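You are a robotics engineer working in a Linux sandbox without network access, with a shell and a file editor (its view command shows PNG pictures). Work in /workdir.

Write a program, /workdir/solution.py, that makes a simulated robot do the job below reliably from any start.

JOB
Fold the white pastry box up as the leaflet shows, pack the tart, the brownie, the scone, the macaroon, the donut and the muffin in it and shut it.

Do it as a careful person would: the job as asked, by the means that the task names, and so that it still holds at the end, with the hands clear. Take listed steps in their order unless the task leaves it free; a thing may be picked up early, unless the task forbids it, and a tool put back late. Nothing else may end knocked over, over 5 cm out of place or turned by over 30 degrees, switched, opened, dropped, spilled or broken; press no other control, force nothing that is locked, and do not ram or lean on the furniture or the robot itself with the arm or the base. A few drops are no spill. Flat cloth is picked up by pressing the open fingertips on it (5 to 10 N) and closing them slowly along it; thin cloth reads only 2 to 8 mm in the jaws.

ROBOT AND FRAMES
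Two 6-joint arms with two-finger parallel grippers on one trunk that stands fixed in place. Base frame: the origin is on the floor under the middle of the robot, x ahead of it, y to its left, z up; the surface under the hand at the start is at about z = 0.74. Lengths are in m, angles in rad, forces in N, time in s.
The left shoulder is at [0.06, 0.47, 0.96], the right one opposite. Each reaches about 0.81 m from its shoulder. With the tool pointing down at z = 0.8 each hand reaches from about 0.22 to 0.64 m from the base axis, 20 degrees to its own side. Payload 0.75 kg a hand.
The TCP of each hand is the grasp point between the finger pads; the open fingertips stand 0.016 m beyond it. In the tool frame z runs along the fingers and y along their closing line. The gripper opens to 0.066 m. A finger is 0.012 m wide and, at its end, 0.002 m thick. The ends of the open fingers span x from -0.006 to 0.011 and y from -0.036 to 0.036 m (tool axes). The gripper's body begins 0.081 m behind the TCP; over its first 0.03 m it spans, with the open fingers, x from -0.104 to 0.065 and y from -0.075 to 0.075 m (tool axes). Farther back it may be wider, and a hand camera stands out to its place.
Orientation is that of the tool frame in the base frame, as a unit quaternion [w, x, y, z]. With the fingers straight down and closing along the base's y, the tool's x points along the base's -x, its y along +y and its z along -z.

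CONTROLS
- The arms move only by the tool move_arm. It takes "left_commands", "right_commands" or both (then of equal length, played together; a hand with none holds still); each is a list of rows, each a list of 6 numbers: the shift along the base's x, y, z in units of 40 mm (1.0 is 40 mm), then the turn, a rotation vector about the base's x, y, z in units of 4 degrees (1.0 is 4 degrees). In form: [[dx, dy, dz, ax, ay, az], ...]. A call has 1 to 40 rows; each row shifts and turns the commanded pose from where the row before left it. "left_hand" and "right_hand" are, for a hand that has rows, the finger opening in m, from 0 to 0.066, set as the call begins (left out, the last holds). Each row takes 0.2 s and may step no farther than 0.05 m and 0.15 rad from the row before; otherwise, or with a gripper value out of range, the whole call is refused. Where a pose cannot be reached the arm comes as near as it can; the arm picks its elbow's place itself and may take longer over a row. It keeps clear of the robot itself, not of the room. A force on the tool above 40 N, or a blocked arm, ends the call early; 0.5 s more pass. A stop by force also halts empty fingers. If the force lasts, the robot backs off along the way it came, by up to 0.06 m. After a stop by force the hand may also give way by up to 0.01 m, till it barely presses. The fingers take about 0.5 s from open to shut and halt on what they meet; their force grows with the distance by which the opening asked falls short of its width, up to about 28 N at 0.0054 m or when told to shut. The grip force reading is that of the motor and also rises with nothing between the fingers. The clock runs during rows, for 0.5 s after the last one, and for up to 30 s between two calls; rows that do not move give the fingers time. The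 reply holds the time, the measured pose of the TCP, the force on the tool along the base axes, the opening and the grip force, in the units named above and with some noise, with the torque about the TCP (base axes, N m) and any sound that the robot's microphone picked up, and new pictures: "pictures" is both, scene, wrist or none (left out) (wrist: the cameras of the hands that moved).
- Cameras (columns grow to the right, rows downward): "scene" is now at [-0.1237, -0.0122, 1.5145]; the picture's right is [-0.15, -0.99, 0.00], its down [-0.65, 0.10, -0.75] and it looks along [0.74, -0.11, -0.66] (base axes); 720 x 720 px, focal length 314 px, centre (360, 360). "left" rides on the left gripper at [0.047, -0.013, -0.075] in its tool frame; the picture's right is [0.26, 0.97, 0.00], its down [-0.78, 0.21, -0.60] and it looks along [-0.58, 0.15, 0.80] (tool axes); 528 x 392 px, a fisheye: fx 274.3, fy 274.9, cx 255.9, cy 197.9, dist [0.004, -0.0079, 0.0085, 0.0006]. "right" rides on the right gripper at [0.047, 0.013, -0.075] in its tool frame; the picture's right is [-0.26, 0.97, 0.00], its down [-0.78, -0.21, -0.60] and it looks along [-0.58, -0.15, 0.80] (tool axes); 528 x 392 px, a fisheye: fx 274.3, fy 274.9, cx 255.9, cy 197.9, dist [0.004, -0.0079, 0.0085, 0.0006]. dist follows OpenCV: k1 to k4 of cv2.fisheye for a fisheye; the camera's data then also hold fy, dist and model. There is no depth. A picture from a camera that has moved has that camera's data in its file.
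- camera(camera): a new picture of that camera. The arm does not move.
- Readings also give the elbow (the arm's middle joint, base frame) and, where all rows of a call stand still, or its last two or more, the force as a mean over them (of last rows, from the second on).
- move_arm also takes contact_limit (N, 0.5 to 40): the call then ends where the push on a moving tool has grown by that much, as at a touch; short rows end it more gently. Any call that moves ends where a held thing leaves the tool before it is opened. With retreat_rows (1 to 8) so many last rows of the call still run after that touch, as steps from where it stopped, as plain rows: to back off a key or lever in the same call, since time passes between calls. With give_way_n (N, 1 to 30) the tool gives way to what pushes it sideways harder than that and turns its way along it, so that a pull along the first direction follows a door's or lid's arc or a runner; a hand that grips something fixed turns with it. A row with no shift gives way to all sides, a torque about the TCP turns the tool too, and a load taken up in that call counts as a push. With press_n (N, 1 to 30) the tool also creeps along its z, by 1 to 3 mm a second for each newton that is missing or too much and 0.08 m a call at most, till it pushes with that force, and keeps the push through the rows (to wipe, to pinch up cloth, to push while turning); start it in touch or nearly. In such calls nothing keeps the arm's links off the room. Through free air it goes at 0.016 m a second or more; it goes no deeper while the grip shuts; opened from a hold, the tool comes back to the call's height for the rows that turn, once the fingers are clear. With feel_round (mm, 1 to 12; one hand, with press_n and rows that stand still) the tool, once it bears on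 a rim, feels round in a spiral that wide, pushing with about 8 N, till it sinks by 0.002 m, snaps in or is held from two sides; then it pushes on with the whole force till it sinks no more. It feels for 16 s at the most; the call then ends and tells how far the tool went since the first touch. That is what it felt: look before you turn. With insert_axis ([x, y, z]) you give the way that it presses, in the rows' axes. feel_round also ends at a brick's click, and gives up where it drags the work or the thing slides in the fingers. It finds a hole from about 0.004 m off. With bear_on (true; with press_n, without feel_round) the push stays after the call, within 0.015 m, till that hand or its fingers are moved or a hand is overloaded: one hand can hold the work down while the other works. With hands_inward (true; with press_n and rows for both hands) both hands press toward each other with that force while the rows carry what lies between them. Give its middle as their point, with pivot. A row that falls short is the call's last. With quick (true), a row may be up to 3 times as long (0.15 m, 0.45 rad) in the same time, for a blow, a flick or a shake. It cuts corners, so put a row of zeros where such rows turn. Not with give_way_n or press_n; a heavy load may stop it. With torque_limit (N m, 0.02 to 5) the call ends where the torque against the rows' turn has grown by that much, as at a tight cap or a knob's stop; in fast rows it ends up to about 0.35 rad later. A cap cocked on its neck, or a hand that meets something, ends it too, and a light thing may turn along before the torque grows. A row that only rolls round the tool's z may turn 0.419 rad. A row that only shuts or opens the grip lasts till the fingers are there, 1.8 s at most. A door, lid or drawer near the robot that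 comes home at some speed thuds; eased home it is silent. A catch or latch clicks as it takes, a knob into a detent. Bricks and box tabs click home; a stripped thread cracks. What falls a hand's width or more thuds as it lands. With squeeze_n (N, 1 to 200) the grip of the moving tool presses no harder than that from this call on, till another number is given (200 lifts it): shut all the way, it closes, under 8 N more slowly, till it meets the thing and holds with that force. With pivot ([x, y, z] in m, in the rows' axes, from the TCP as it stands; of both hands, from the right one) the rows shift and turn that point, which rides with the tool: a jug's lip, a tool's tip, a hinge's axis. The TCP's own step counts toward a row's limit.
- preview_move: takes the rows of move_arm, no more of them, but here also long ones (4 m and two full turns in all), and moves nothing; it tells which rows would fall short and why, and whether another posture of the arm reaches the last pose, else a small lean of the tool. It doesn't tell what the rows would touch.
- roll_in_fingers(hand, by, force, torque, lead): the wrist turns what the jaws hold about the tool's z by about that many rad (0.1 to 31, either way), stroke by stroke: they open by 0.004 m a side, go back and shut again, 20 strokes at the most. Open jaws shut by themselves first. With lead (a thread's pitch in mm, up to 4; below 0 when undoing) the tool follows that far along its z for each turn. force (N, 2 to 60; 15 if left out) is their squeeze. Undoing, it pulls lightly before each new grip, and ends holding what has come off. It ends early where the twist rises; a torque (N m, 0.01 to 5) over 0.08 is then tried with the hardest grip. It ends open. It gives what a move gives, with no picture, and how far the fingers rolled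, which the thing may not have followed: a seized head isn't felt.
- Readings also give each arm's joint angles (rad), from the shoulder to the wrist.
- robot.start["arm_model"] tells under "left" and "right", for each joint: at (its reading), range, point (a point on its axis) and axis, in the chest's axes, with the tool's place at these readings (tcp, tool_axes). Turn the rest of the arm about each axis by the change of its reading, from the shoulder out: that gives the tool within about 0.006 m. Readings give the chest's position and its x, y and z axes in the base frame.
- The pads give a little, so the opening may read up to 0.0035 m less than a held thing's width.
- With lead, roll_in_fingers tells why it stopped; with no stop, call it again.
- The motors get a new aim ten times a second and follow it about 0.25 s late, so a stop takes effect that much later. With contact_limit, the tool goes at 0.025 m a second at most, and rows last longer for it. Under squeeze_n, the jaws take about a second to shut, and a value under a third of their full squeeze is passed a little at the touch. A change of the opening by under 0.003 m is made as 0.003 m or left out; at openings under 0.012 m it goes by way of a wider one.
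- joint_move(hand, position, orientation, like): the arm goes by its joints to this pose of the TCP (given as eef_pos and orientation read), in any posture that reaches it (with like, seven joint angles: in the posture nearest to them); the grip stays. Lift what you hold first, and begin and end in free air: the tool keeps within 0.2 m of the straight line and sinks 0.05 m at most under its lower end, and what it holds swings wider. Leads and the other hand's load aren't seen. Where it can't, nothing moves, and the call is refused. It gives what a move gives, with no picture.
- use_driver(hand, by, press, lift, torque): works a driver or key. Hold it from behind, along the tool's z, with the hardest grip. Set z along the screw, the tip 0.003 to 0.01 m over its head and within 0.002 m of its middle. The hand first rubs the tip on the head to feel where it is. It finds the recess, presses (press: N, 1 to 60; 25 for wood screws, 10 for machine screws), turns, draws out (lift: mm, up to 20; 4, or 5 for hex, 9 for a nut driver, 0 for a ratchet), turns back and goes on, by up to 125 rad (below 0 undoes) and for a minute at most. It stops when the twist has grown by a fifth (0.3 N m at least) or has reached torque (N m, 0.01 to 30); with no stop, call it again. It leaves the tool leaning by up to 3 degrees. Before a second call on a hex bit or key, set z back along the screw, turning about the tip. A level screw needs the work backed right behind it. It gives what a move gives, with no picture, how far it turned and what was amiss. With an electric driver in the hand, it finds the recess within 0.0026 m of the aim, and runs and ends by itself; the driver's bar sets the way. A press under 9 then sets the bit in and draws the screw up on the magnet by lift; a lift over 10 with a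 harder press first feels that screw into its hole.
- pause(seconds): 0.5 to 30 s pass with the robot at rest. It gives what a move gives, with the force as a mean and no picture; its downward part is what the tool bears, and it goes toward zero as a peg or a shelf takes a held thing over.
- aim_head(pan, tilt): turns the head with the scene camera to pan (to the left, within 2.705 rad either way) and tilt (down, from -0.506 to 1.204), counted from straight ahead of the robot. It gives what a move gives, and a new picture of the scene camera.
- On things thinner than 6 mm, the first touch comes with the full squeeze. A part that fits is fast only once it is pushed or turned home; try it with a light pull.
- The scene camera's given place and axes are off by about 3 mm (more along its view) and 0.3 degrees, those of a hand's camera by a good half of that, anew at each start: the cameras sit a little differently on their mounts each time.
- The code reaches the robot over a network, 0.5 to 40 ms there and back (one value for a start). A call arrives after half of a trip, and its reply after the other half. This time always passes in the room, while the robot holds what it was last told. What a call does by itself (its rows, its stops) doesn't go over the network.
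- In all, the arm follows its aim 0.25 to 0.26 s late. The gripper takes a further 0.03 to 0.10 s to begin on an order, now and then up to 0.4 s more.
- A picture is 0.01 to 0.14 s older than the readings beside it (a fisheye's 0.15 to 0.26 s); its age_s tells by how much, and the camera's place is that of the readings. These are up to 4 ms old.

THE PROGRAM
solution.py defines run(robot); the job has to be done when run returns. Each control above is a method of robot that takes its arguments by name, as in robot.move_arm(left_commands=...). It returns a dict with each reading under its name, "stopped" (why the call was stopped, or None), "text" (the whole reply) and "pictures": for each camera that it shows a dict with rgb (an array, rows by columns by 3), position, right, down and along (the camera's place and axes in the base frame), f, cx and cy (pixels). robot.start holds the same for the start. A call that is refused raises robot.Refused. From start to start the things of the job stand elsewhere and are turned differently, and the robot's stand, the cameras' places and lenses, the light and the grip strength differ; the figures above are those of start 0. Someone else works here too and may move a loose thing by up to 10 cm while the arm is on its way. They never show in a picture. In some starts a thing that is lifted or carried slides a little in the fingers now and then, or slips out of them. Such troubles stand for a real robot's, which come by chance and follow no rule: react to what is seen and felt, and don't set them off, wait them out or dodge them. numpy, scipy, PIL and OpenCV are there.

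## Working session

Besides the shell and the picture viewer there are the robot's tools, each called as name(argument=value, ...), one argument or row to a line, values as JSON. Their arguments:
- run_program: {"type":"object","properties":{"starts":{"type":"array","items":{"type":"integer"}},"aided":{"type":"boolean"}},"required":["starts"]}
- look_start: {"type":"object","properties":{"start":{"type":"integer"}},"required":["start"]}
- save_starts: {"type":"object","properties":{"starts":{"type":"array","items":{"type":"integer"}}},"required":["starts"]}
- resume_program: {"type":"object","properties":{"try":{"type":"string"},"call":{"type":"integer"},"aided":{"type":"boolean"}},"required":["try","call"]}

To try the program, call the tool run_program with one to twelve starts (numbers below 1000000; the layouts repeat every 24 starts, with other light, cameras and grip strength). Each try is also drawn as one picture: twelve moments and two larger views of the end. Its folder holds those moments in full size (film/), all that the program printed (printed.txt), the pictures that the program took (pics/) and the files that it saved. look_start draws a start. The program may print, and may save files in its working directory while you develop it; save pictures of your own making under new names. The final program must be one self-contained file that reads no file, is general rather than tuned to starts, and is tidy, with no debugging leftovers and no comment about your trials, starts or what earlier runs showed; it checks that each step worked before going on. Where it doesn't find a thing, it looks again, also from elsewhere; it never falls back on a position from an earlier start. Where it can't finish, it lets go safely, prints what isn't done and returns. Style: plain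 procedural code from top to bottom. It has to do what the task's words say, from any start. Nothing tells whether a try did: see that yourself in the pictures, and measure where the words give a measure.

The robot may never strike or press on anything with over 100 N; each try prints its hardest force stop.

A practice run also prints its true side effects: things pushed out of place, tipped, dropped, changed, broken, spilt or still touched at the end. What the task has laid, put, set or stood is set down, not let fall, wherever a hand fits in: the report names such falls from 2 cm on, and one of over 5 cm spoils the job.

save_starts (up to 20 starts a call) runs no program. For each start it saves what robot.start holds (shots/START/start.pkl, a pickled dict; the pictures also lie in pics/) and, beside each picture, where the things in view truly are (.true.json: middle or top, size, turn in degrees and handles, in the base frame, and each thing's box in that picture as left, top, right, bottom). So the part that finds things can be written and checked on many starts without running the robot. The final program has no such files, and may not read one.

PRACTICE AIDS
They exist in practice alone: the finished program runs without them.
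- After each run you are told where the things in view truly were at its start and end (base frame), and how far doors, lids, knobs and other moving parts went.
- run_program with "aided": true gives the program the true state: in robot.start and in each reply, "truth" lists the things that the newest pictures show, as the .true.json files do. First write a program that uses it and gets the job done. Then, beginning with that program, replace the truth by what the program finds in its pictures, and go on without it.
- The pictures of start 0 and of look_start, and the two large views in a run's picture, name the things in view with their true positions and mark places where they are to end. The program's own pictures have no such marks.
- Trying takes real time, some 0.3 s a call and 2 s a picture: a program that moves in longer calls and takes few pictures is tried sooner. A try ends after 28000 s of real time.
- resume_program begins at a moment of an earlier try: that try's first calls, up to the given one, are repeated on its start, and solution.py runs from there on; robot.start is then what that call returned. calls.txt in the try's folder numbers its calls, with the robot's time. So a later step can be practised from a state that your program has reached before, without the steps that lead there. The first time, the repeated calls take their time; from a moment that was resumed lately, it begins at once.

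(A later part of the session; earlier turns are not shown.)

```bash
cd /workdir && cat dev/p7_fold.py
```

```text
# ---------------------------------------------------------------- working at a crease
# A spot is a place on a crease with a way to stand over it: the jaws close across the crease, `finger`
# is the outer one, and the tool leans along the crease. Depths run inward from the crease, heights up
# from the table; a tilt leans the hand's body inward.

def crease_spot(name, offset, finger, lean):
    _, crease, reach, _ = PANELS[name]
    inward = -box_way(*reach)
    along = np.cross(inward, UP)
    tool = turn(inward, lean) @ tool_axes(np.arctan2(along[1], along[0]) + (np.pi if finger > 0 else 0))
    return {'at': box_point(*crease) + offset * along, 'inward': inward, 'along': along, 'tool': tool, 'finger': finger}


def inner_tip(spot, opening):
    """The inner fingertip in the tool frame; the outer one for an opening below zero."""
    return lowest_corner(spot['tool'], -spot['finger'] * opening / 2)


def inner_pose(spot, depth, height, tilt, opening):
    tool = turn(-spot['along'], tilt) @ spot['tool']
    return tip_pose(spot['at'] + depth * spot['inward'] + height * UP, tool, inner_tip(spot, opening))


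def outer_pose(spot, depth, height, tilt, opening):
    return inner_pose(spot, depth, height, tilt, -opening)


def tip_heights(hand, spot):
    """Heights of the inner and the outer fingertip over the table."""
    return np.array([tip_now(hand, inner_tip(spot, s * jaws(hand)[0]))[2] - TABLE for s in (1, -1)])


def tip_depth(hand, spot):
    return (tip_now(hand, inner_tip(spot, jaws(hand)[0])) - spot['at']) @ spot['inward']


def pin(hand, spot, depth, height, tilt, opening, force, share=1.0, shove=0.0, degrees=4.0, **options):
    """Press with the inner fingertip, which bears `share` of the force; the outer one bears the rest.
    The hand also shoves inward with so many newtons."""
    push = pressing(1.0, inner_tip(spot, (2 * share - 1) * opening), shove * spot['inward'] - force * UP)
    move({hand: [inner_pose(spot, depth, height, tilt, opening)]}, push={hand: push}, step=0.004, degrees=degrees, **options)


def check_jaws(hand, what, low=0.0004, high=0.003):
    if not low <= jaws(hand)[0] <= high:
        raise Mishap(f'{what} is not in the jaws')


def grasp_card(hand, pose, what, *limits):
    move({hand: [pose]}, step=0.01)
    set_jaws(hand, 0.0, rows=4)
    check_jaws(hand, what, *limits)


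def spring_back(degrees):
    """The angle a crease keeps after it was bent this far."""
    return max(0.0, 0.55 * (degrees - 12))


# ---------------------------------------------------------------- the side walls

SIDES = ('side+', 'side-')
SWEEP_OPENING = 0.03
PINCHES = ((7, 0), (7, 0), (9, -2), (5, 2), (11.5, 0), (7, -2), (13, 2))


def twisted_spot(name, option, degrees):
    spot = crease_spot(name, *option)
    return dict(spot, tool=turn(UP, degrees) @ spot['tool'])


def lift_need(name):
    return need('left', product(np.arange(-0.08, 0.081, 0.02), (1, -1), (0, 6, -6, 12, -12)),
                lambda *option: [inner_pose(crease_spot(name, *option), 0.008, 0.0, tilt, OPEN) for tilt in (-4, 12, 28)],
                lambda offset, finger, lean: (offset / 0.2) ** 2 + (lean / 12) ** 2)


def land(spot):
    """Touch the card with the inner fingertip and the table with the outer one, and slide that one up against the
    wall's edge. Returns the heights at which the inner and the outer one touched."""
    move({'left': [inner_pose(spot, 0.008, 0.009, 2, OPEN)]}, step=0.006)
    pin('left', spot, 0.008, 0.0, 2, OPEN, 10, wait=1)
    inner = tip_heights('left', spot)[0]
    move({'left': [inner_pose(spot, 0.008, 0.011, -4.5, OPEN)]}, step=0.004, touching=('left',))
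    pin('left', spot, 0.008, 0.004, -4.5, OPEN, 8, share=0, wait=1)
    outer, aim = tip_heights('left', spot)[1], OPEN - WALL + 0.003
    for shove in np.arange(2.5, 13, 1.2):
        pin('left', spot, aim, 0.004, -4.5, OPEN, 8, share=0, shove=shove, wait=1)
        if tip_depth('left', spot) > aim - 0.001:
            break
    return np.array([inner, outer])


def pinch_up(spot, touch, squeeze):
    """Pin the floor with the inner fingertip, squeeze the wall's edge with the outer one and tilt the hand.
    Returns the angle at which the wall is held at the end, 0 if it has slipped off."""
    tilt, depth = -np.degrees((touch[0] - touch[1]) / OPEN) - 0.2, tip_depth('left', spot)
    for _ in range(3):
        pin('left', spot, depth, touch[0], tilt, OPEN, 24, share=0.55, shove=2, degrees=1, wait=1)
        error = np.diff(tip_heights('left', spot) - touch)[0]
        if -0.0006 < error < 0.0002:
            break
        tilt -= np.degrees(error / OPEN)
    shift_aim('left', np.outer([1, 1, 0, 0, 0], 0.001 * spot['inward']), squeeze_n=squeeze, left_hand=WALL - 0.004)
    depth = tip_depth('left', spot)
    pin('left', spot, depth + 0.001, touch[0], tilt - 0.4, jaws('left')[0], 26, share=0.25, shove=2.5, wait=1)
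    for tilt in (0.5, 27):
        pin('left', spot, depth + 0.001, touch[0], tilt, jaws('left')[0], 25, shove=2.5, degrees=5)
    opening, force = jaws('left')
    reached = np.degrees(np.arcsin(np.clip((tip_heights('left', spot)[1] - touch[1]) / WALL, 0, 1)))
    pin('left', spot, depth, touch[0], tilt, opening, 14, grip={'left': min(opening + 0.003, OPEN)}, wait=1)
    move({'left': [inner_pose(spot, depth, 0.008, tilt, opening)]}, touching=('left',), step=0.004)
    move({'left': [inner_pose(spot, 0.008, 0.018, 0, OPEN)]}, grip={'left': OPEN}, squeeze_n=200, look=True)
    return reached if force > 2 and opening > WALL - 0.002 else 0.0


def lift_side(name):
    """Pinch a side wall off the table till a fingertip fits under its edge. Each pinch sets the crease a little;
    the squeeze and the twist of the jaws vary, since the card's edge slips from too light and from too hard a grip."""
    rest('right')
    for number, (squeeze, twist) in enumerate(PINCHES):
        option = settle(lift_need(name))
        pose = inner_pose(twisted_spot(name, option, twist), 0.008, 0.018, 0, OPEN)
        if not number or distance_to('left', pose) > 0.035:
            approach('left', pose, OPEN)
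        spot, before = twisted_spot(name, option, twist), crease_angle(name)
        felt = pinch_up(spot, land(spot), squeeze)
        set_creases({name: max(before, spring_back(felt))}, 0.05)
        look_close('left')
        if crease_angle(name) > (10 if number < 3 else 7.5):
            return
    raise Mishap('the side wall stays on the table')


def sweep_pose(spot, angle, bite, tilt):
    """The outer finger carries a wall at this angle, with the wall's edge `bite` above the fingertip."""
    angle, lean = np.radians(angle), np.radians(min(-tilt, 90 - angle))
    height = max(WALL * np.sin(angle) - bite * np.cos(lean) + CARD, 0.002)
    return outer_pose(spot, bite * np.sin(lean) - WALL * np.cos(angle), height, tilt, SWEEP_OPENING)


def sweep_need(name):
    """The finger is best set near the front, where the other hand holds the box against its push."""
    front = -PANELS[name][2][0]
    return need('left', product(front * np.array([0.075, 0.05, 0.025, 0.0]), (1, -1), range(-40, 41, 10), (-18, -12)),
                lambda *option: [sweep_pose(crease_spot(name, *option[:3]), angle, 0.012, option[3]) for angle in (0, 90, 150)],
                lambda offset, finger, lean, tilt: (front * offset / 0.075 - 1) ** 2 * 0.7 + (lean / 55) ** 2 + ((tilt + 18) / 25) ** 2,
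                SWEEP_OPENING)


def sweep_over(spot, tilt, start):
    """Get the outer finger under a wall's edge, carry the wall over, press it down and let it spring back.
    Returns whether it went nearly flat."""
    finger, bite = inner_tip(spot, -SWEEP_OPENING), np.clip(WALL * np.sin(np.radians(start)), 0.004, 0.014)
    tcp, tool = sweep_pose(spot, start, bite, tilt)
    move({'left': [(tcp - 0.009 * spot['inward'], tool)]}, push={'left': pressing(2, finger)}, step=0.006, wait=1)
    move({'left': [(tcp, tool)]}, push={'left': pressing(5, finger, spot['inward'])}, step=0.003, wait=1)
    rising = [sweep_pose(spot, angle, bite + 0.002, tilt) for angle in np.arange(start + 8, max(60, start + 9), 8)]
    move({'left': rising}, push={'left': pressing(4, finger, spot['inward'])}, step=0.012)
    poses = [sweep_pose(spot, angle, 0.014, tilt) for angle in range(70, 161, 10)]
    move({'left': poses[int(max(0, start - 55) / 10):]}, touching=('left',), step=0.012)
    for _ in range(10):
        height = tip_heights('left', spot)[1]
        if height < 0.0095:
            break
        angle = 183 - np.degrees(np.arcsin(np.clip((height - 0.002) / 0.042, 0, 1)))
        move({'left': [sweep_pose(spot, angle, 0.011, tilt)]}, push={'left': pressing(25, finger)}, wait=8)
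    flat = tip_heights('left', spot)[1] < 0.014
    move({'left': poses[-2::-1] + [raised(poses[0], 0.09)]}, touching=('left',), step=0.015, look=True)
    return flat


def fold_side(name):
    if crease_angle(name) < 7.5:
        lift_side(name)
    *option, tilt = hold_for(sweep_need(name), FRONT_HOLDS)
    spot, start = crease_spot(name, *option), crease_angle(name)
    tcp, tool = sweep_pose(spot, start, 0.0, tilt)
    approach('left', (tcp - 0.01 * spot['inward'] + 0.012 * UP, tool), SWEEP_OPENING)
    flat = sweep_over(crease_spot(name, *option), tilt, start)
    ears = family(name)[1:]
    outcomes = [dict(zip([name] + ears, angles)) for angles in ((90, -41, -41), (45, 0, 0), (25, 0, 0), (start / 2, 0, 0))]
    if judge('left', outcomes) != 0 or not flat:
        raise Mishap('the side wall does not stand')


def side_needs(name, more=()):
    return [lift_need(name)] + with_holder([sweep_need(name), *more], FRONT_HOLDS)


def easier_side():
    """The side wall for which the flat blank can be placed better."""
    find_pastries()
    return min(SIDES, key=lambda name: best_place(side_needs(name), False, np.zeros(len(state['loose']), bool))[0])


# ---------------------------------------------------------------- the ears

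EARS = ('back ear-', 'front ear-', 'front ear+', 'back ear+')
EAR_PINCH = ((0.034, 0.044), (0.0, 0.046), (-0.014, 0.04), (-0.024, 0.03), (-0.03, 0.018), (-0.034, 0.003))


def ear_pose(name, flip, lean, angle, height=0.036, slant=4):
    """The jaws hold an ear, bent by this angle, near its free end; the side wall is held nearly upright."""
    end, inward = box_way(*PANELS[name][2]), -box_way(*PANELS[PANELS[name][0]][2])
    swing = turn(np.cross(inward, UP), slant) @ turn(np.cross(end, inward), angle)
    tool = tool_axes(np.arctan2(end[1], end[0]) + flip * np.pi, end, lean)
    hinge = box_point(0, 0, CARD) + EAR_Y * end - SIDE_X * inward
    return tip_pose(hinge + swing @ (0.04 * end + height * UP), swing @ tool)


def ear_need(name):
    return need('left', product((0, 1), range(-20, 21, 5)), lambda *option: [ear_pose(name, *option, angle) for angle in range(-30, 151, 30)],
                lambda flip, lean: (lean / 30) ** 2, 0.02)


def fold_ear(name):
    """Take an ear by its faces and turn it in, well past the square."""
    option = hold_for(ear_need(name), FRONT_HOLDS)
    start = np.clip(crease_angle(name), -30, 90)
    approach('left', ear_pose(name, *option, start, 0.07), 0.055)
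    try:
        grasp_card('left', ear_pose(name, *option, start), 'the ear')
        move({'left': [ear_pose(name, *option, angle) for angle in np.arange(152, start, -8)[::-1]]}, degrees=8.2, touching=('left',), wait=2)
        check_jaws('left', 'the ear')
    except Mishap:
        let_go()
        approach('left', ear_pose(name, *option, 30, 0.1), OPEN)
        judge('left', [{name: angle} for angle in (-41, -10, 20, 50, 78)])
        raise
    move({'left': [ear_pose(name, *option, angle, slant=(angle - 112) / 8) for angle in range(144, 79, -8)]}, degrees=8.2, touching=('left',))
    set_jaws('left', 0.025)
    move({'left': [ear_pose(name, *option, 80, 0.075, 0)]})
    set_creases({name: 78})


def squeeze_pose(name, finger, lean, beyond, opening, height=0.03):
    """The outer finger lies outside a side wall, `beyond` the crease of one of its ears."""
    side = PANELS[name][0]
    spot = crease_spot(side, (EAR_Y + beyond) * PANELS[name][2][1] * PANELS[side][2][0], finger, lean)
    return outer_pose(spot, -0.001 - min(opening / 8, 0.003), height, 0, opening)


def squeeze_need(name):
    return need('left', product((1, -1), range(-20, 21, 10)), lambda *option: [squeeze_pose(name, *option, *step) for step in EAR_PINCH[::2]],
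                lambda finger, lean: (lean / 30) ** 2, 0.04)


def squeeze_ear(name):
    """Press a back ear flat against its side wall, so that it springs back no farther than the box's end."""
    option = hold_for(squeeze_need(name), FRONT_HOLDS)
    approach('left', squeeze_pose(name, *option, *EAR_PINCH[0], 0.075), EAR_PINCH[0][1])
    for beyond, opening in EAR_PINCH:
        move({'left': [squeeze_pose(name, *option, beyond, opening)]}, grip={'left': opening}, touching=('left',), step=0.01, wait=1)
    set_jaws('left', 0.0, rows=10)
    check_jaws('left', 'the ear', 0.0022, 0.01)
    for beyond, opening in EAR_PINCH[-3:0:-1]:
        move({'left': [squeeze_pose(name, *option, beyond, opening)]}, grip={'left': opening}, touching=('left',), step=0.01)
    move({'left': [squeeze_pose(name, *option, 0.02, 0.046, height) for height in (0.03, 0.075)]})
    set_creases({name: 95})


def ear_needs():
    return [ear_need(name) for name in EARS] + [squeeze_need(name) for name in EARS[::3]]


# ---------------------------------------------------------------- the front wall
# Paths: depth and height of a fingertip, and for the roll also the tilt and the opening.

FRONT_LIFT, RAISE_OPENING = 12, 0.045
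RAISE_PATH = ((-0.121, 0.017), (-0.081, 0.017), (-0.083, 0.038), (-0.081, 0.055), (-0.073, 0.077), (-0.056, 0.096), (-0.031, 0.107),
              (0.002, 0.109))
ROLL_PATH = ((-0.1, 0.046, -30, 0.02), (-0.08, 0.052, -30, 0.02), (-0.06, 0.072, -30, 0.02), (-0.036, 0.086, -30, 0.02),
             (-0.02, 0.09, -30, 0.046), (0.0, 0.092, -30, 0.046), (0.019, 0.087, -30, 0.046), (0.031, 0.076, -30, 0.046),
             (0.0375, 0.064, -30, 0.046), (0.038, 0.054, -26, 0.045), (0.033, 0.039, -20, 0.038), (0.028, 0.032, -16, 0.032),
             (0.023, 0.027, -12, 0.026), (0.017, 0.023, -8, 0.02), (0.011, 0.021, -5, 0.013),
             (0.024, 0.018, -3, 0.03), (0.024, 0.005, -3, 0.03))


def side_grasp(sign, y, flip, lean, lift, height=0.028):
    """The jaws hold a side wall while the box's front is lifted by so many degrees about its back crease."""
    pose = tip_pose(box_point(sign * SIDE_X, y, height), tool_axes(box_heading(90 + 180 * flip), box_way(0, -1), lean))
    return turned_pose(pose, box_point(0, END_Y), turn(box_way(-1, 0), lift))


def front_need(poses_of, opening, keep_off=None):
    """The right hand works at the front crease; `poses_of` gives its poses for a spot."""
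    return need('right', product((0.0, 0.012, -0.012), (1, -1), range(-40, 41, 10)), lambda *option: poses_of(crease_spot('front', *option)),
                lambda offset, finger, lean: (offset / 0.12) ** 2 + (lean / 55) ** 2, opening, keep_off)


def raise_poses(spot, path=RAISE_PATH):
    return [outer_pose(spot, depth, height, -25, RAISE_OPENING) for depth, height in path]


def raise_needs():
    grasp = need('left', product((-1, 1), (0.0, 0.025), (0, 1), (25, 15, 35)),
                 lambda *option: [side_grasp(*option, lift) for lift in (0, FRONT_LIFT)],
                 lambda sign, y, flip, lean: ((lean - 25) / 40) ** 2 + 4 * y, 0.01)
    return [front_need(raise_poses, RAISE_OPENING), grasp]


def raise_front():
    """The left hand lifts the box's front by a side wall, till the front wall's edge comes up between the right
    hand's fingers; the outer one then carries the wall upright."""
    needs = raise_needs()
    option, grasp = settle(*needs), insist(needs[1])
    approach('left', side_grasp(*grasp, 0, 0.07), 0.04)
    grasp_card('left', side_grasp(*grasp, 0), 'the side wall')
    state['arm']['left']['holds'] = 'wall'
    approach('right', raise_poses(crease_spot('front', *option), [(-0.121, 0.06)])[0], RAISE_OPENING)
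    spot = crease_spot('front', *option)
    poses = raise_poses(spot)
    move({'right': poses[:1]}, step=0.012)
    move({'left': [side_grasp(*grasp, lift) for lift in (4, 8, FRONT_LIFT)]}, step=0.008, touching=('left',))
    move({'right': poses[1:2]}, step=0.008, touching=('right',))
    move({'right': poses[2:]}, push={'right': pressing(2, inner_tip(spot, -RAISE_OPENING), spot['inward'])}, step=0.008, wait=8)
    move({'right': raise_poses(spot, ((-0.026, 0.128), (-0.056, 0.153), (-0.105, 0.153)))})
    move({'left': [side_grasp(*grasp, lift) for lift in (8, 4, 0)]}, step=0.008, touching=('left',))
    set_jaws('left', 0.03)
    state['arm']['left']['holds'] = None
    move({'left': [side_grasp(*grasp, 0, 0.08)]})
    move({'right': raise_poses(spot, [(-0.115, 0.113)])}, look=True)
    judge('right', [{'front': angle} for angle in (36, 18, 0)])
    if crease_angle('front') < 25:
        raise Mishap('the front wall stays down')


def roll_poses(spot):
    return [inner_pose(spot, *step) for step in ROLL_PATH]


def roll_need():
    return front_need(lambda spot: roll_poses(spot)[::2] + [outer_pose(spot, 0.0, 0.0, 0, 0.007)], 0.04)


def press_tabs_home(option, squeeze):
    """Squeeze the rolled wall lightly and stroke it downward, so that its tabs slide into their slots."""
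    move({'right': [outer_pose(crease_spot('front', *option), -0.009, 0.02, 0, 0.024)]}, grip={'right': 0.024}, squeeze_n=200, step=0.004)
    spot = crease_spot('front', *option)
    move({'right': [outer_pose(spot, -0.0012, 0.02, 0, 0.007)]}, grip={'right': 0.0}, squeeze_n=squeeze, wait=7, touching=('right',))
    move({'right': [outer_pose(spot, -0.0012, 0.008, 0, 0.007)]}, push={'right': pressing(2 * squeeze)}, step=0.002, wait=3)


def roll_front():
    """The inner finger rolls the inner wall over the ears while the outer one keeps the front wall upright."""
    if crease_angle('front') < 25:
        raise_front()
    option, clicks = hold_for(roll_need(), FLOOR_HOLDS), state['clicks']
    approach('right', inner_pose(crease_spot('front', *option), -0.11, 0.085, -30, 0.02), 0.02, height=0.11)
    spot = crease_spot('front', *option)
    for pose, (_, height, _, opening) in zip(roll_poses(spot), ROLL_PATH[:-2]):
        push = pressing(2.5, inner_tip(spot, opening), spot['inward'] if height > 0.07 else -UP)
        move({'right': [pose]}, grip={'right': opening}, push={'right': push}, step=0.008, wait=1)
    move({'right': roll_poses(spot)[-2:]}, grip={'right': 0.03}, touching=('right',), step=0.004, wait=1)
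    for opening in (0.02, 0.012, 0.0):
        move({'right': [outer_pose(spot, -0.002, 0.005, -3, opening)]}, grip={'right': opening}, touching=('right',), wait=5)
    for squeeze in (7, 10, 14):
        if state['clicks'] < clicks + 2:
            press_tabs_home(option, squeeze)
    move({'right': [outer_pose(spot, -0.012, height, 0, 0.03) for height in (0.015, 0.03, 0.09)]}, grip={'right': 0.03}, squeeze_n=200,
         touching=('right',), step=0.01, look=True)
    if state['clicks'] == clicks:
        judge('right', [dict(zip(family('front'), angles)) for angles in ((40, 0, 10), (42, 10, 40), (45, 35, 55), (90, 74, 105))])
        raise Mishap('the tabs did not click home')
    set_creases({'front': 90, 'top': 88, 'inner': 92}, 0.005)
    set_creases(dict.fromkeys(SIDES + EARS[1:3], 90), 0.005)


def front_needs():
    return raise_needs() + with_holder([roll_need()], FLOOR_HOLDS)
```

```bash
cd /workdir && cat dev/e39.py && grep " S " runs/108_*/printed.txt | cut -c1-220; cat dev/dbg.py; cat st.sh sm.py lg.sh
```

```text
def trial(name,s1,shove,share,twist=0,lean=0):
    option=(*state['opt'][:2],lean)
    pose = inner_pose(twisted_spot(name, option, twist), 0.008, 0.018, 0, OPEN)
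    if distance_to('left', pose) > 0.035: approach('left', pose, OPEN)
    spot=twisted_spot(name, option, twist); b0=state['x'][BOX].copy(); touch=land(spot)
    Fin=lambda:'%.0f'%(np.array(state['reply']['left_ft_force'])@spot['inward'])
    tilt, depth = -np.degrees((touch[0] - touch[1]) / OPEN) - 0.2, tip_depth('left', spot)
    for _ in range(3):
        pin('left', spot, depth, touch[0], tilt, OPEN, 24, share=0.55, shove=shove, degrees=1, wait=1)
        error = np.diff(tip_heights('left', spot) - touch)[0]
        if -0.0006 < error < 0.0002:
            break
        tilt -= np.degrees(error / OPEN)
    shift_aim('left', np.outer([1, 1, 0, 0, 0], 0.001 * (shove>0) * spot['inward']), squeeze_n=s1, left_hand=WALL - 0.004)
    depth = tip_depth('left', spot)+0.001*(shove>0); w=[(*jaws('left'),Fin())]
    pin('left', spot, depth, touch[0], tilt - 0.4, jaws('left')[0], 26, share=share, shove=shove, wait=1); w.append((*jaws('left'),Fin()))
    for t in (0.5, 7.5):
        pin('left', spot, depth, touch[0], t, jaws('left')[0], 25, shove=shove, degrees=5); w.append((*jaws('left'),Fin()))
    snapshot('scene'); ang=true_angles(state['reply']).get(name,-9); rise=tip_heights('left',spot)[1]-touch[1]
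    pin('left', spot, depth, touch[0], 1, jaws('left')[0], 15, degrees=5, grip={'left':OPEN}, squeeze_n=200)
    move({'left': [inner_pose(spot, 0.008, 0.018, 0, OPEN)]}, look=True)
    look_close('left')
    print(state['calls'],'S',s1,shove,share,twist,lean,'| dh %.1f'%((touch[0]-touch[1])*1000),' '.join('%.1f/%.0f/%s'%(a*1000,b,c) for a,b,c in w),'ANG %.1f slip %.1f rest %.1f'%(ang,rise*1000-52*np.sin(np.radians(ang)),true_angles(state['reply']).get(name,-9)),'drag %.0f'%((state['x'][BOX]-b0)[:2]@spot['inward'][:2]*1000))
VAR=[(7,2.5,0.25),(7,-3,0.25),(4,0,0.25),(11,-3,0.25),(7,0,0.25,0,-5),(7,0,0.25,0,5)]*3
def exp(robot):
    load_state(robot); home=state['x'][BOX].copy(); state['opt']=(-0.06,1,0)
    for v in VAR:
        if np.linalg.norm(state['x'][BOX][:2]-home[:2])>0.03:
            home[2]=state['x'][BOX][2]; let_go(); step,hand,option,leg=drag_box,'left',*best_option(hold_need('left',DRAG_HOLDS),[state['x'][BOX]])[1:],home-state['x'][BOX]
            step(hand,option,leg)
        try: trial('side+',*v)
        except Mishap as m: print(m); let_go()
def run(robot): guarded(lambda: exp(robot))
119 S 7 2.5 0.25 0 0 | dh 2.2 61.8/9/-9 57.0/5/-4 55.3/5/-15 47.0/0/-7 ANG 0.2 slip 8.0 rest 0.2 drag 20
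133 S 7 -3 0.25 0 0 | dh 1.9 65.3/9/-7 60.6/8/-8 60.0/6/-15 59.6/5/-13 ANG 11.7 slip 0.4 rest 0.1 drag 10
160 S 4 0 0.25 0 0 | dh 2.0 64.0/2/-2 64.1/2/4 63.4/2/-16 63.1/2/-14 ANG 11.4 slip 0.2 rest 0.1 drag 7
174 S 11 -3 0.25 0 0 | dh 1.9 65.3/10/-9 61.6/10/-2 61.4/10/-15 60.4/9/-15 ANG 11.9 slip 0.2 rest 0.1 drag 8
188 S 7 0 0.25 0 -5 | dh 1.8 60.5/6/-11 60.0/5/2 59.5/7/-8 58.8/5/-12 ANG 10.5 slip 0.4 rest 0.0 drag 13
202 S 7 0 0.25 0 5 | dh 1.8 65.6/9/-11 64.3/5/-4 63.9/7/-13 63.6/6/-13 ANG 11.8 slip 0.1 rest 0.0 drag 7
229 S 7 2.5 0.25 0 0 | dh 2.1 64.8/6/-17 64.3/4/1 63.6/8/-15 63.1/7/-15 ANG 11.5 slip 0.1 rest 0.0 drag 11
243 S 7 -3 0.25 0 0 | dh 2.1 65.2/8/-9 58.6/9/-5 57.9/8/-15 48.0/0/-8 ANG 0.4 slip 8.7 rest 0.4 drag 14
257 S 4 0 0.25 0 0 | dh 2.4 63.0/3/-7 59.7/4/2 57.2/13/-15 46.7/0/-8 ANG 0.3 slip 8.1 rest 0.3 drag 14
284 S 11 -3 0.25 0 0 | dh 2.2 64.3/9/-4 60.6/10/5 60.2/9/-15 48.8/1/1 ANG 0.0 slip 8.6 rest 0.1 drag 14
298 S 7 0 0.25 0 -5 | dh 2.0 59.0/4/-10 49.5/3/-2 47.9/0/-16 47.5/0/-14 ANG 0.0 slip 8.4 rest 0.0 drag 24
325 S 7 0 0.25 0 5 | dh 1.8 65.5/7/-11 63.1/4/-2 60.7/5/-16 48.1/0/-2 ANG 0.0 slip 8.0 rest 0.1 drag 15
339 S 7 2.5 0.25 0 0 | dh 2.1 63.7/6/-17 62.1/6/-4 60.5/8/-15 48.1/0/-6 ANG 0.0 slip 8.3 rest 0.1 drag 17
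353 S 7 -3 0.25 0 0 | dh 2.4 62.4/7/-8 53.4/6/-2 51.8/7/-15 48.8/0/-12 ANG 0.3 slip 8.8 rest 0.3 drag 17
381 S 4 0 0.25 0 0 | dh 2.2 60.5/6/-0 56.3/3/-2 47.9/0/-11 46.7/0/-16 ANG 0.2 slip 8.4 rest 0.2 drag 18
396 S 11 -3 0.25 0 0 | dh 2.0 62.4/9/-2 58.8/10/4 58.7/8/-14 57.8/9/-14 ANG 11.4 slip 0.4 rest 0.0 drag 9
410 S 7 0 0.25 0 -5 | dh 1.7 65.1/7/-13 62.4/5/1 62.0/7/-15 61.3/5/-15 ANG 11.0 slip 0.3 rest 0.0 drag 7
437 S 7 0 0.25 0 5 | dh 1.6 64.6/5/0 64.6/6/1 64.5/6/-13 64.0/12/-11 ANG 12.1 slip 0.2 rest 0.0 drag 6


import pickle, time, base64, traceback
np.set_printoptions(linewidth=200, precision=1, suppress=True)
LOG = []
TRUE_NAMES={'left side':'side-','right side':'side+','left front ear':'front ear-','right front ear':'front ear+','left back ear':'back ear-','right back ear':'back ear+','front wall':'front','wall top':'top','inner wall':'inner','back wall':'back','lid':'lid','left lid wing':'wing-','right lid wing':'wing+','lid flap':'flap'}
SHORT={'side-':'s-','side+':'s+','front ear-':'fe-','front ear+':'fe+','back ear-':'be-','back ear+':'be+','front':'F','top':'T','inner':'I','back':'B','lid':'L','wing-':'w-','wing+':'w+','flap':'fl','floor':'P'}
MIDS={'floor':(0,0),'front':(0,-0.1305),'top':(0,-0.159),'inner':(0,-0.187),'back':(0,0.1305),'lid':(0,0.2575),'flap':(0,0.3805)}
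for _s,_t in ((1,'+'),(-1,'-')): MIDS.update({'side'+_t:(_s*0.127,0),'front ear'+_t:(_s*0.127,-0.1315),'back ear'+_t:(_s*0.127,0.131),'wing'+_t:(_s*0.119,0.2575)})
PASTRY_NAMES=('tart','brownie','scone','macaroon','donut','muffin')
def true_angles(r):
    out={}
    for t in r.get('truth',[]):
        n=TRUE_NAMES.get(t['name'].replace('white pastry box','').strip())
        if n and 'now' in t: out[n]=t['now']
    return out
def parts(r):
    return ' '.join('%s%.0f'%(SHORT[n]+'=',a) for n,a in true_angles(r).items() if abs(a)>1.5)
def truth_pose(r):
    seen={}; A=state['x'][CREASES].copy(); b=None
    for t in r.get('truth',[]):
        k=t['name'].replace('white pastry box','').strip(); n='floor' if k=='' else TRUE_NAMES.get(k)
        if n: seen[n]=t['centre']
        if n=='floor': b=np.r_[t['centre'][:2],np.radians(t['yaw'])]
        if n and n!='floor': A[HINGES.index(n)]=np.radians(t['now'])
    if b is None: return None,A
    def res(p):
        fr=panel_frames(p,A)
        return np.r_[np.concatenate([(fr[n][0]@[*MIDS[n],0]+fr[n][1]-c)[:2] for n,c in seen.items()]),(p[2]-b[2])*0.1]
    return least_squares(res,b,loss='soft_l1',f_scale=0.001).x,A
def status():
    r=state['reply']; b,A=truth_pose(r); x=state['x'][BOX]
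    s='box(%.0f,%.0f,%.1f)'%(x[0]*1000,x[1]*1000,np.degrees(x[2]))
    if b is not None: s+=' err(%.1f,%.1f,%.1f)'%((x[0]-b[0])*1000,(x[1]-b[1])*1000,np.degrees(x[2]-b[2]))
    off=['%s:%.0f/%.0f'%(SHORT[n],crease_angle(n),a) for n,a in true_angles(r).items() if abs(crease_angle(n)-a)>6]
    return s+(' OFF '+' '.join(off) if off else '')
def true_pastries(r):
    return {t['name']:t for t in r.get('truth',[]) if t['name'] in PASTRY_NAMES}
class Spy:
    def __init__(s,robot): s.r=robot; s.start=robot.start; s.Refused=robot.Refused
    def __getattr__(s,name):
        f=getattr(s.r,name)
        def g(**k):
            state['calls']+=1
            r=f(**k)
            if r.get('pictures'):
                LOG.append((state['calls'],state.get('tag',''),dict(r,pictures={c:{a:b for a,b in p.items() if a!='rgb'} for c,p in r['pictures'].items()}),state['x'].copy(),state['cov'].copy()))
            extra=[l for l in r['text'].split('\n') if l and not l.startswith(('left_','right_','chest','head','time','left joints','right joints','stops so far','taken'))]
            if extra: print('  !!',state['calls'],[e[:130] for e in extra])
            return r
        return g
def say(tag,hand,point=TIP):
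    a=state['arm'][hand]; p,R=pose_now(hand); g=a['goal']; r=state['reply']
    print(state['calls'],tag,hand[0],'tip',in_box(p+R@point)*1000,'err',(p+R@point-g[0]-g[1]@point)@about_z(state['x'][BOX[2]])*1000,np.degrees(rotvec(R@g[1].T)),'F',np.array(r[hand+'_ft_force']).round(),'w%.1f/%.0f'%(r[hand+'_grip_width']*1000,r[hand+'_finger_force']),parts(r) if r.get('pictures') else '')
def peek(tag=''):
    snapshot('scene'); print(state['calls'],'peek',tag,parts(state['reply']),status())
def save_state(key=None):
    s={k:v for k,v in state.items() if k not in('robot','reply','moved')}; s['key']=key
    pickle.dump(s,open('state_%d.pkl'%state['calls'],'wb'))
def traced(name,show):
    f=globals()[name]
    def g(*a,**k):
        r=f(*a,**k); text=show(r,*a,**k)
        if text: print('   ',state['calls'],name,text)
        return r
    globals()[name]=g
def share_of(view):
    return '%d/%d'%(view['met'].sum(),view['wanted'].sum())
traced('look_over',lambda v,*a:share_of(v)+' '+status())
traced('look_close',lambda r,h:h+' '+status()+' s%.1f/%.1f'%(crease_angle('side+'),crease_angle('side-')))
traced('judge',lambda r,h,c:'%d %s %s %s'%(r,[int(s) for s in state['scores']],status(),parts(state['reply'])))
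traced('hold',lambda r,h,*a:'%s %s'%(h,(np.array(state['touch'])-TABLE)*1000))
traced('settle',lambda r,*a,**k:str(np.array(r,float)))
traced('move_box',lambda r,t:'%s'%(t*[1000,1000,57.3]))
traced('carry_box',lambda r,h,o,c:'%s %s %s %s'%(h,o,c*[1000,1000,57.3],status()))
traced('easier_side',lambda r:r)
traced('pinch_up',lambda r,s,t,q:'sq%.1f touch %.1f/%.1f felt %.0f true %s'%(q,*(t*1000),r,' '.join('%.1f'%true_angles(state['reply']).get(n,-9) for n in SIDES)))
def nearest_true(p):
    T=state.get('true pastries',{}); T.update(true_pastries(state['reply'])); state['true pastries']=T
    if not T: return '(%.0f,%.0f)%.2f'%(p['at'][0]*1000,p['at'][1]*1000,p['score'])
    n=min(T,key=lambda n:np.linalg.norm(np.array(T[n]['centre'][:2])-p['at'][:2])); e=(p['at'][:2]-T[n]['centre'][:2])*1000
    return '%s(%.0f,%.0f)e(%.0f,%.0f)%.2f%s'%(n[:3],p['at'][0]*1000,p['at'][1]*1000,e[0],e[1],p['score'],'' if np.isnan(p['turn']) else 'sq')
traced('find_pastries',lambda r:' '.join(nearest_true(p) for p in state['loose']))
traced('see_pastries',lambda r,*a,**k:' '.join(nearest_true(p) for p in r) or 'none')
traced('check_jaws',lambda r,h,*a:'%s %.1f/%.0f'%(h,jaws(h)[0]*1000,jaws(h)[1]))
_attempt=attempt
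STOP_AT=None
class Done(Exception): pass
def attempt(what,step,*arguments):
    key=(what,arguments)
    if state.get('key'):
        if state['key']!=key: return state.get('first')
        state['key']=None
    if STOP_AT and what.startswith(STOP_AT): save_state(key); print('STOP',state['calls'],what); raise Done()
    state['tag']=what; save_state(key); t=time.process_time()
    print('== %d t=%.0f %s %s'%(state['calls'],state['reply']['time_s'],what,arguments))
    r=_attempt(what,step,*arguments)
    if r: state['first']=r
    peek('cpu %.0f'%(time.process_time()-t))
    return r
_run=run
_start_arms=start_arms
def start_arms(robot):
    _start_arms(robot); state['calls']=0
def guarded(f):
    try: f()
    except Done: pass
    except Exception: print('CRASH',' | '.join(l.strip() for l in traceback.format_exc().split('\n')[-9:] if l.strip(' ~^')))
    pickle.dump((LOG,state['mount']),open('log.pkl','wb'))
    print('END',state['calls'],state['reply']['time_s']); print(' '*3500)
def load_state(robot):
    state.update(pickle.loads(base64.b64decode(BLOB))); state['robot']=Spy(robot); state['reply']=robot.start
def resumed(robot):
    load_state(robot)
    try: do_job(); print('The box is folded, packed and shut.')
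    except GiveUp as step: print('Not done',step)
    let_go()
    for hand in HANDS: rest(hand)
def run(robot):
    guarded(lambda: resumed(robot) if robot.start['time_s']>0.01 else _run(Spy(robot)))
#!/bin/bash
# st.sh run_dir call -> dev/state.py
python - "$1" "$2" <<'P'
import sys,base64,glob
f=sorted(glob.glob(f'/workdir/runs/{sys.argv[1]}*/state_{sys.argv[2]}.pkl'),key=len)[0]
open('/workdir/dev/state.py','w').write('BLOB=%r\n'%base64.b64encode(open(f,'rb').read()).decode())
print(f)
P
import sys,re,glob
for a in sys.argv[1:]:
  for d in sorted(glob.glob('/workdir/runs/%s*'%a)):
    L=open(d+'/printed.txt').read().split('\n'); out=[]; c=0; lifts=[]; last=''
    for l in L:
        m=re.match(r'\s*(?:==|!!)?\s*(\d+) ',l)
        if m: c=int(m.group(1))
        l=l.strip()
        if not l: continue
        if ' pinch_up ' in l: lifts.append('p')
        elif 'look_close' in l and lifts and lifts[-1]=='p':
            v=[float(x) for x in re.search(r's(-?[\d.]+)/(-?[\d.]+)$',l).groups()]; lifts[-1]='%.0f'%max([x for x in v if x<60] or [0])
        elif l.startswith('=='):
            if lifts: out.append('lift:'+','.join(lifts)); lifts=[]
        elif ' peek ' in l: last=l
        elif l.startswith('!!'):
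            if 'click' not in l: out.append(l[3:110])
        elif not m: out.append('@%d %s'%(c,l[:400 if 'CRASH' in l else 110]))
    print(d.split('/')[-1],'|',' | '.join(out),'|',last[:170])
#!/bin/bash
# lg.sh run_start [from call] [to call] [extra grep -v pattern] [width]
python - "$@" <<'P'
import sys,re,glob
a=sys.argv[1:]; f=sorted(glob.glob('/workdir/runs/%s*/printed.txt'%a[0]),key=len)[0]
lo,hi=int(a[1]) if len(a)>1 else 0,int(a[2]) if len(a)>2 and int(a[2]) else 99999
skip=a[3] if len(a)>3 else 'look_over|look_close|check_jaws| settle| hold '; w=int(a[4]) if len(a)>4 else 150
c=0
for l in open(f):
    m=re.match(r'\s*(?:==|!!)?\s*(\d+) ',l)
    if m: c=int(m.group(1))
    if l.strip() and lo<=c<=hi and not (skip and re.search(skip,l)): print(l.strip()[:w])
P
```

```bash
cd /workdir && cat dev/p4_move.py
```

```text
# ---------------------------------------------------------------- moving the arms
# The joints sag and stick. Each command is therefore led by the sag, and by the friction band
# in the direction of travel; both are trimmed from what free moves really did.

SAG = np.array([0.0, 0.0038, 0.0017, 0.0, 0.02, 0.0])
BAND_FIXED = np.array([0.0025, 0.004, 0.007, 0.0025, 0.0025, 0.0025])
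BAND_PER_LOAD = np.array([0.0, 0.002, 0.0, 0.0, 0.0, 0.0])
STIFFNESS = np.array([150.0, 265.0, 230.0, 50.0, 130.0, 20.0])
TIP = np.array([0.004, 0.0, 0.016])
OPEN = 0.066


def start_arms(robot):
    state['robot'], state['reply'], state['arm'], state['clicks'] = robot, robot.start, {}, 0
    for hand in HANDS:
        state['arm'][hand] = {'q': read_joints(robot.start, hand), 'opening': OPEN, 'holds': None, 'trim': np.zeros((6, 2)),
                              'doubt': np.tile(np.diag([0.004 ** 2, 0.002 ** 2]), (6, 1, 1))}
        state['arm'][hand]['doubt'][1, 1, 1] = 0.004 ** 2
        forget_aim(hand)


def forget_aim(hand):
    """After a stop the robot holds each arm where it is; the command is then known only roughly."""
    arm = state['arm'][hand]
    arm['aim'] = forward(hand, arm['q'] - 0.85 * SAG * gravity_torque(hand, arm['q']))
    arm['goal'], arm['push'], arm['exact'] = pose_now(hand), np.zeros(6), False
    arm['trim'][:, 0] = 0
    arm['doubt'][:, 0, 0] += 0.006 ** 2


def fix_aim(hand):
    """Give a hand in free air its present command anew, so that this is known exactly."""
    arm = state['arm'][hand]
    x, y, z, w = Rotation.from_matrix(arm['aim'][1]).as_quat()
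    take_reply(state['robot'].joint_move(hand=hand, position=arm['aim'][0].tolist(), orientation=[w, x, y, z],
                                         like=list(state['reply'][hand + '_joint angles'])))
    arm['goal'], arm['exact'] = pose_now(hand), True
    arm['trim'][:, 0] = 0
    arm['doubt'][:, 0, :] = arm['doubt'][:, :, 0] = 0
    arm['doubt'][:, 0, 0] = 0.004 ** 2


def pose_now(hand):
    return true_pose(hand, state['arm'][hand]['q'])


def tip_now(hand, point=TIP):
    tcp, tool = pose_now(hand)
    return tcp + tool @ point


def tool_axes(heading, toward=None, lean=0.0):
    """Fingers down with the camera facing `heading` (rad), then tipped by `lean` degrees toward a direction."""
    tool = about_z(heading) @ np.diag([-1.0, 1.0, -1.0])
    return tool if not lean else turn(np.cross(toward, UP), lean) @ tool


def tip_pose(place, tool, point=TIP):
    """The pose that puts a point of the tool at a place."""
    return np.asarray(place) - tool @ point, tool


def fill_in(start, poses, step, degrees):
    rows = []
    for tcp, tool in poses:
        swing = rotvec(tool @ start[1].T)
        tip0, tip1 = start[0] + start[1] @ TIP, tcp + tool @ TIP
        n = max(1, int(np.ceil(max(np.linalg.norm(tip1 - tip0) / step, np.degrees(np.linalg.norm(swing)) / degrees) - 1e-6)))
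        for k in range(1, n + 1):
            rows.append(tip_pose(tip0 + (tip1 - tip0) * k / n, from_rotvec(swing * k / n) @ start[1]))
        start = (tcp, tool)
    return rows


def pressing(force, point=TIP, way=-UP):
    """A push of so many newtons along a direction, given at a point of the tool."""
    return np.r_[force * np.asarray(way, float), point]


def push_torque(hand, q, push):
    lever = forward(hand, q)[1] @ push[3:]
    return jacobian(hand, q).T @ np.r_[push[:3], np.cross(lever, push[:3])]


def sag_and_band(hand, q, torque=0.0):
    load, trim = gravity_torque(hand, q), state['arm'][hand]['trim']
    band = BAND_FIXED + BAND_PER_LOAD * np.abs(load - torque) + trim[:, 1]
    return trim[:, 0] - SAG * load + torque / STIFFNESS, np.maximum(band, 0.001)


def plan_rows(hand, poses, push):
    """Rows that make the arm pass through the poses while its push changes to `push`;
    and for each row its joints, travel sides and aim."""
    arm = state['arm'][hand]
    q, aim = arm['q'], arm['aim']
    lead, band = sag_and_band(hand, q, push_torque(hand, q, arm['push']))
    side = np.clip((inverse(hand, *aim, q) - q - lead) / band, -1, 1)
    plan = []
    for k, (tcp, tool) in enumerate(poses):
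        wanted = joints_for(hand, tcp, tool, q)
        side = np.clip(side + (wanted - q) / (0.004 if push[:3].any() else 0.0015), -1, 1)
        q = wanted
        share = min(1.0, (k + 1) / min(3, len(poses)))
        lead, band = sag_and_band(hand, q, share * push_torque(hand, q, push) + (1 - share) * push_torque(hand, q, arm['push']))
        target = forward(hand, q + lead + side * band)
        shift, swing = target[0] - aim[0], rotvec(target[1] @ aim[1].T)
        scale = min(1.0, 0.048 / max(np.linalg.norm(shift), 1e-9), 0.145 / max(np.linalg.norm(swing), 1e-9))
        row = np.round(np.r_[shift / 0.04, np.degrees(swing) / 4] * scale, 3)
        aim = (aim[0] + row[:3] * 0.04, from_rotvec(np.radians(row[3:] * 4)) @ aim[1])
        plan.append((row.tolist(), q, side, aim))
    return plan


def learn_friction(hand, wanted, side):
    arm = state['arm'][hand]
    for j in np.flatnonzero(np.abs(side) > 0.9):
        h = np.array([1.0, side[j]])
        gain = arm['doubt'][j] @ h / (h @ arm['doubt'][j] @ h + 0.004 ** 2)
        arm['trim'][j] += gain * np.clip(wanted[j] - arm['q'][j], -0.03, 0.03)
        arm['doubt'][j] -= np.outer(gain, h @ arm['doubt'][j])


def take_reply(reply):
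    state['reply'] = reply
    state['clicks'] += reply['text'].count('click')
    for hand in HANDS:
        if hand + '_eef_pos' in reply:
            state['arm'][hand]['q'] = read_joints(reply, hand)
    return reply


def move(paths, grip=None, push=None, step=0.022, degrees=5.0, touching=(), wait=0, look=False, **options):
    """Take the hands in `paths` through their poses. `push` holds what hands press with, `touching`
    names others that may bear on something."""
    push = {hand: (push or {}).get(hand, np.zeros(6)) for hand in paths}
    poses = {hand: fill_in(state['arm'][hand]['goal'], path, step, degrees) for hand, path in paths.items()}
    count = max(len(p) for p in poses.values()) + wait + (1 if look else 0)
    poses = {hand: p + p[-1:] * (count - len(p)) for hand, p in poses.items()}
    plans = {hand: plan_rows(hand, p, push[hand]) for hand, p in poses.items()}
    for hand, opening in (grip or {}).items():
        options[hand + '_hand'] = state['arm'][hand]['opening'] = opening
    for first in range(0, count, 40):
        last = min(first + 40, count)
        rows = {hand + '_commands': [entry[0] for entry in plan[first:last]] for hand, plan in plans.items()}
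        reply = take_reply(state['robot'].move_arm(pictures='wrist' if look and last == count else 'none', **rows, **options))
        for hand, plan in plans.items():
            arm = state['arm'][hand]
            arm['aim'], arm['goal'], arm['push'] = plan[last - 1][3], poses[hand][last - 1], push[hand]
            arm['doubt'][:, 0, 0] += 0.0007 ** 2 + 0.003 ** 2 * min(1.0, np.abs(plan[last - 1][1] - plan[first][1])[:3].sum())
        state['moved'] = reply
        if reply['stopped']:
            take_stop(paths)
            rest = {hand: p[min(range(first, last), key=lambda k: distance_to(hand, p[k])):] for hand, p in poses.items()}
            return move(rest, None, push, step, degrees, touching, 0, look, **options)
        if 'out of reach' in reply['text']:
            touching = HANDS
            for hand in paths:
                state['arm'][hand]['exact'] = False
                if distance_to(hand, state['arm'][hand]['goal']) > 0.025:
                    forget_aim(hand)
                    state['wariness'] += 0.15
                    raise Mishap('a pose was out of reach')
    for hand, plan in plans.items():
        if hand not in touching and not push[hand][:3].any():
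            learn_friction(hand, *plan[-1][1:3])


def distance_to(hand, pose):
    tcp, tool = pose_now(hand)
    return np.linalg.norm(tcp - pose[0]) + 0.05 * np.linalg.norm(tool - pose[1])


def take_stop(moved):
    """Card that leaves the jaws stops the robot and does no harm: a hand that held the box down presses again.
    Any other stop is a mishap."""
    before = {hand: dict(state['arm'][hand]) for hand in HANDS}
    for hand in HANDS:
        forget_aim(hand)
    if 'left the tool' not in state['reply']['stopped'] or any(before[hand]['holds'] == 'pastry' for hand in HANDS):
        raise Mishap(state['reply']['stopped'])
    for hand in HANDS:
        if hand not in moved and before[hand]['push'][:3].any():
            bear_down(hand, before[hand]['goal'], before[hand]['push'])


def bear_down(hand, pose, push):
    """Press and stay; the push is eased where its reading comes near the robot's limit."""
    for share in (0.7, 1.0):
        move({hand: [pose]}, push={hand: np.r_[share * push[:3], push[3:]]}, step=0.003, wait=1)
        if np.linalg.norm(state['reply'][hand + '_ft_force']) + 0.3 * np.linalg.norm(push[:3]) > 34:
            break


def shift_aim(hand, shifts, **options):
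    """Plain rows: the command shifts by these vectors, with nothing added for sag or friction."""
    rows = [np.round(np.r_[np.asarray(shift) / 0.04, 0, 0, 0], 3).tolist() for shift in shifts]
    arm = state['arm'][hand]
    reply = take_reply(state['robot'].move_arm(**{hand + '_commands': rows}, **options))
    arm['aim'], arm['goal'] = (arm['aim'][0] + np.sum(rows, 0)[:3] * 0.04, arm['aim'][1]), pose_now(hand)
    arm['opening'] = options.get(hand + '_hand', arm['opening'])
    if reply['stopped']:
        take_stop([hand])


def set_jaws(hand, opening, squeeze=200, rows=3):
    shift_aim(hand, np.zeros((rows, 3)), squeeze_n=squeeze, **{hand + '_hand': opening})


def jaws(hand):
    return state['reply'][hand + '_grip_width'], state['reply'][hand + '_finger_force']


def is_pressing(hand):
    return bool(state['arm'][hand]['push'][:3].any())


def snapshot(camera):
    reply = dict(state['reply'], **state['robot'].camera(camera=camera))
    return make_view(take_reply(reply), camera)


def hand_view(hand):
    """The picture that came with the last move."""
    return make_view(state['moved'], hand)


def box_point(x, y, z=0.0):
    """A place given in the box frame, z from the table."""
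    box = state['x'][BOX]
    return about_z(box[2]) @ [x, y, z] + [box[0], box[1], TABLE]


def box_way(x, y, z=0.0):
    return about_z(state['x'][BOX[2]]) @ np.array([x, y, z], float)


def in_box(place):
    box = state['x'][BOX]
    return (np.asarray(place) - [box[0], box[1], TABLE]) @ about_z(box[2])


def box_heading(degrees):
    return state['x'][BOX[2]] + np.radians(degrees)
```

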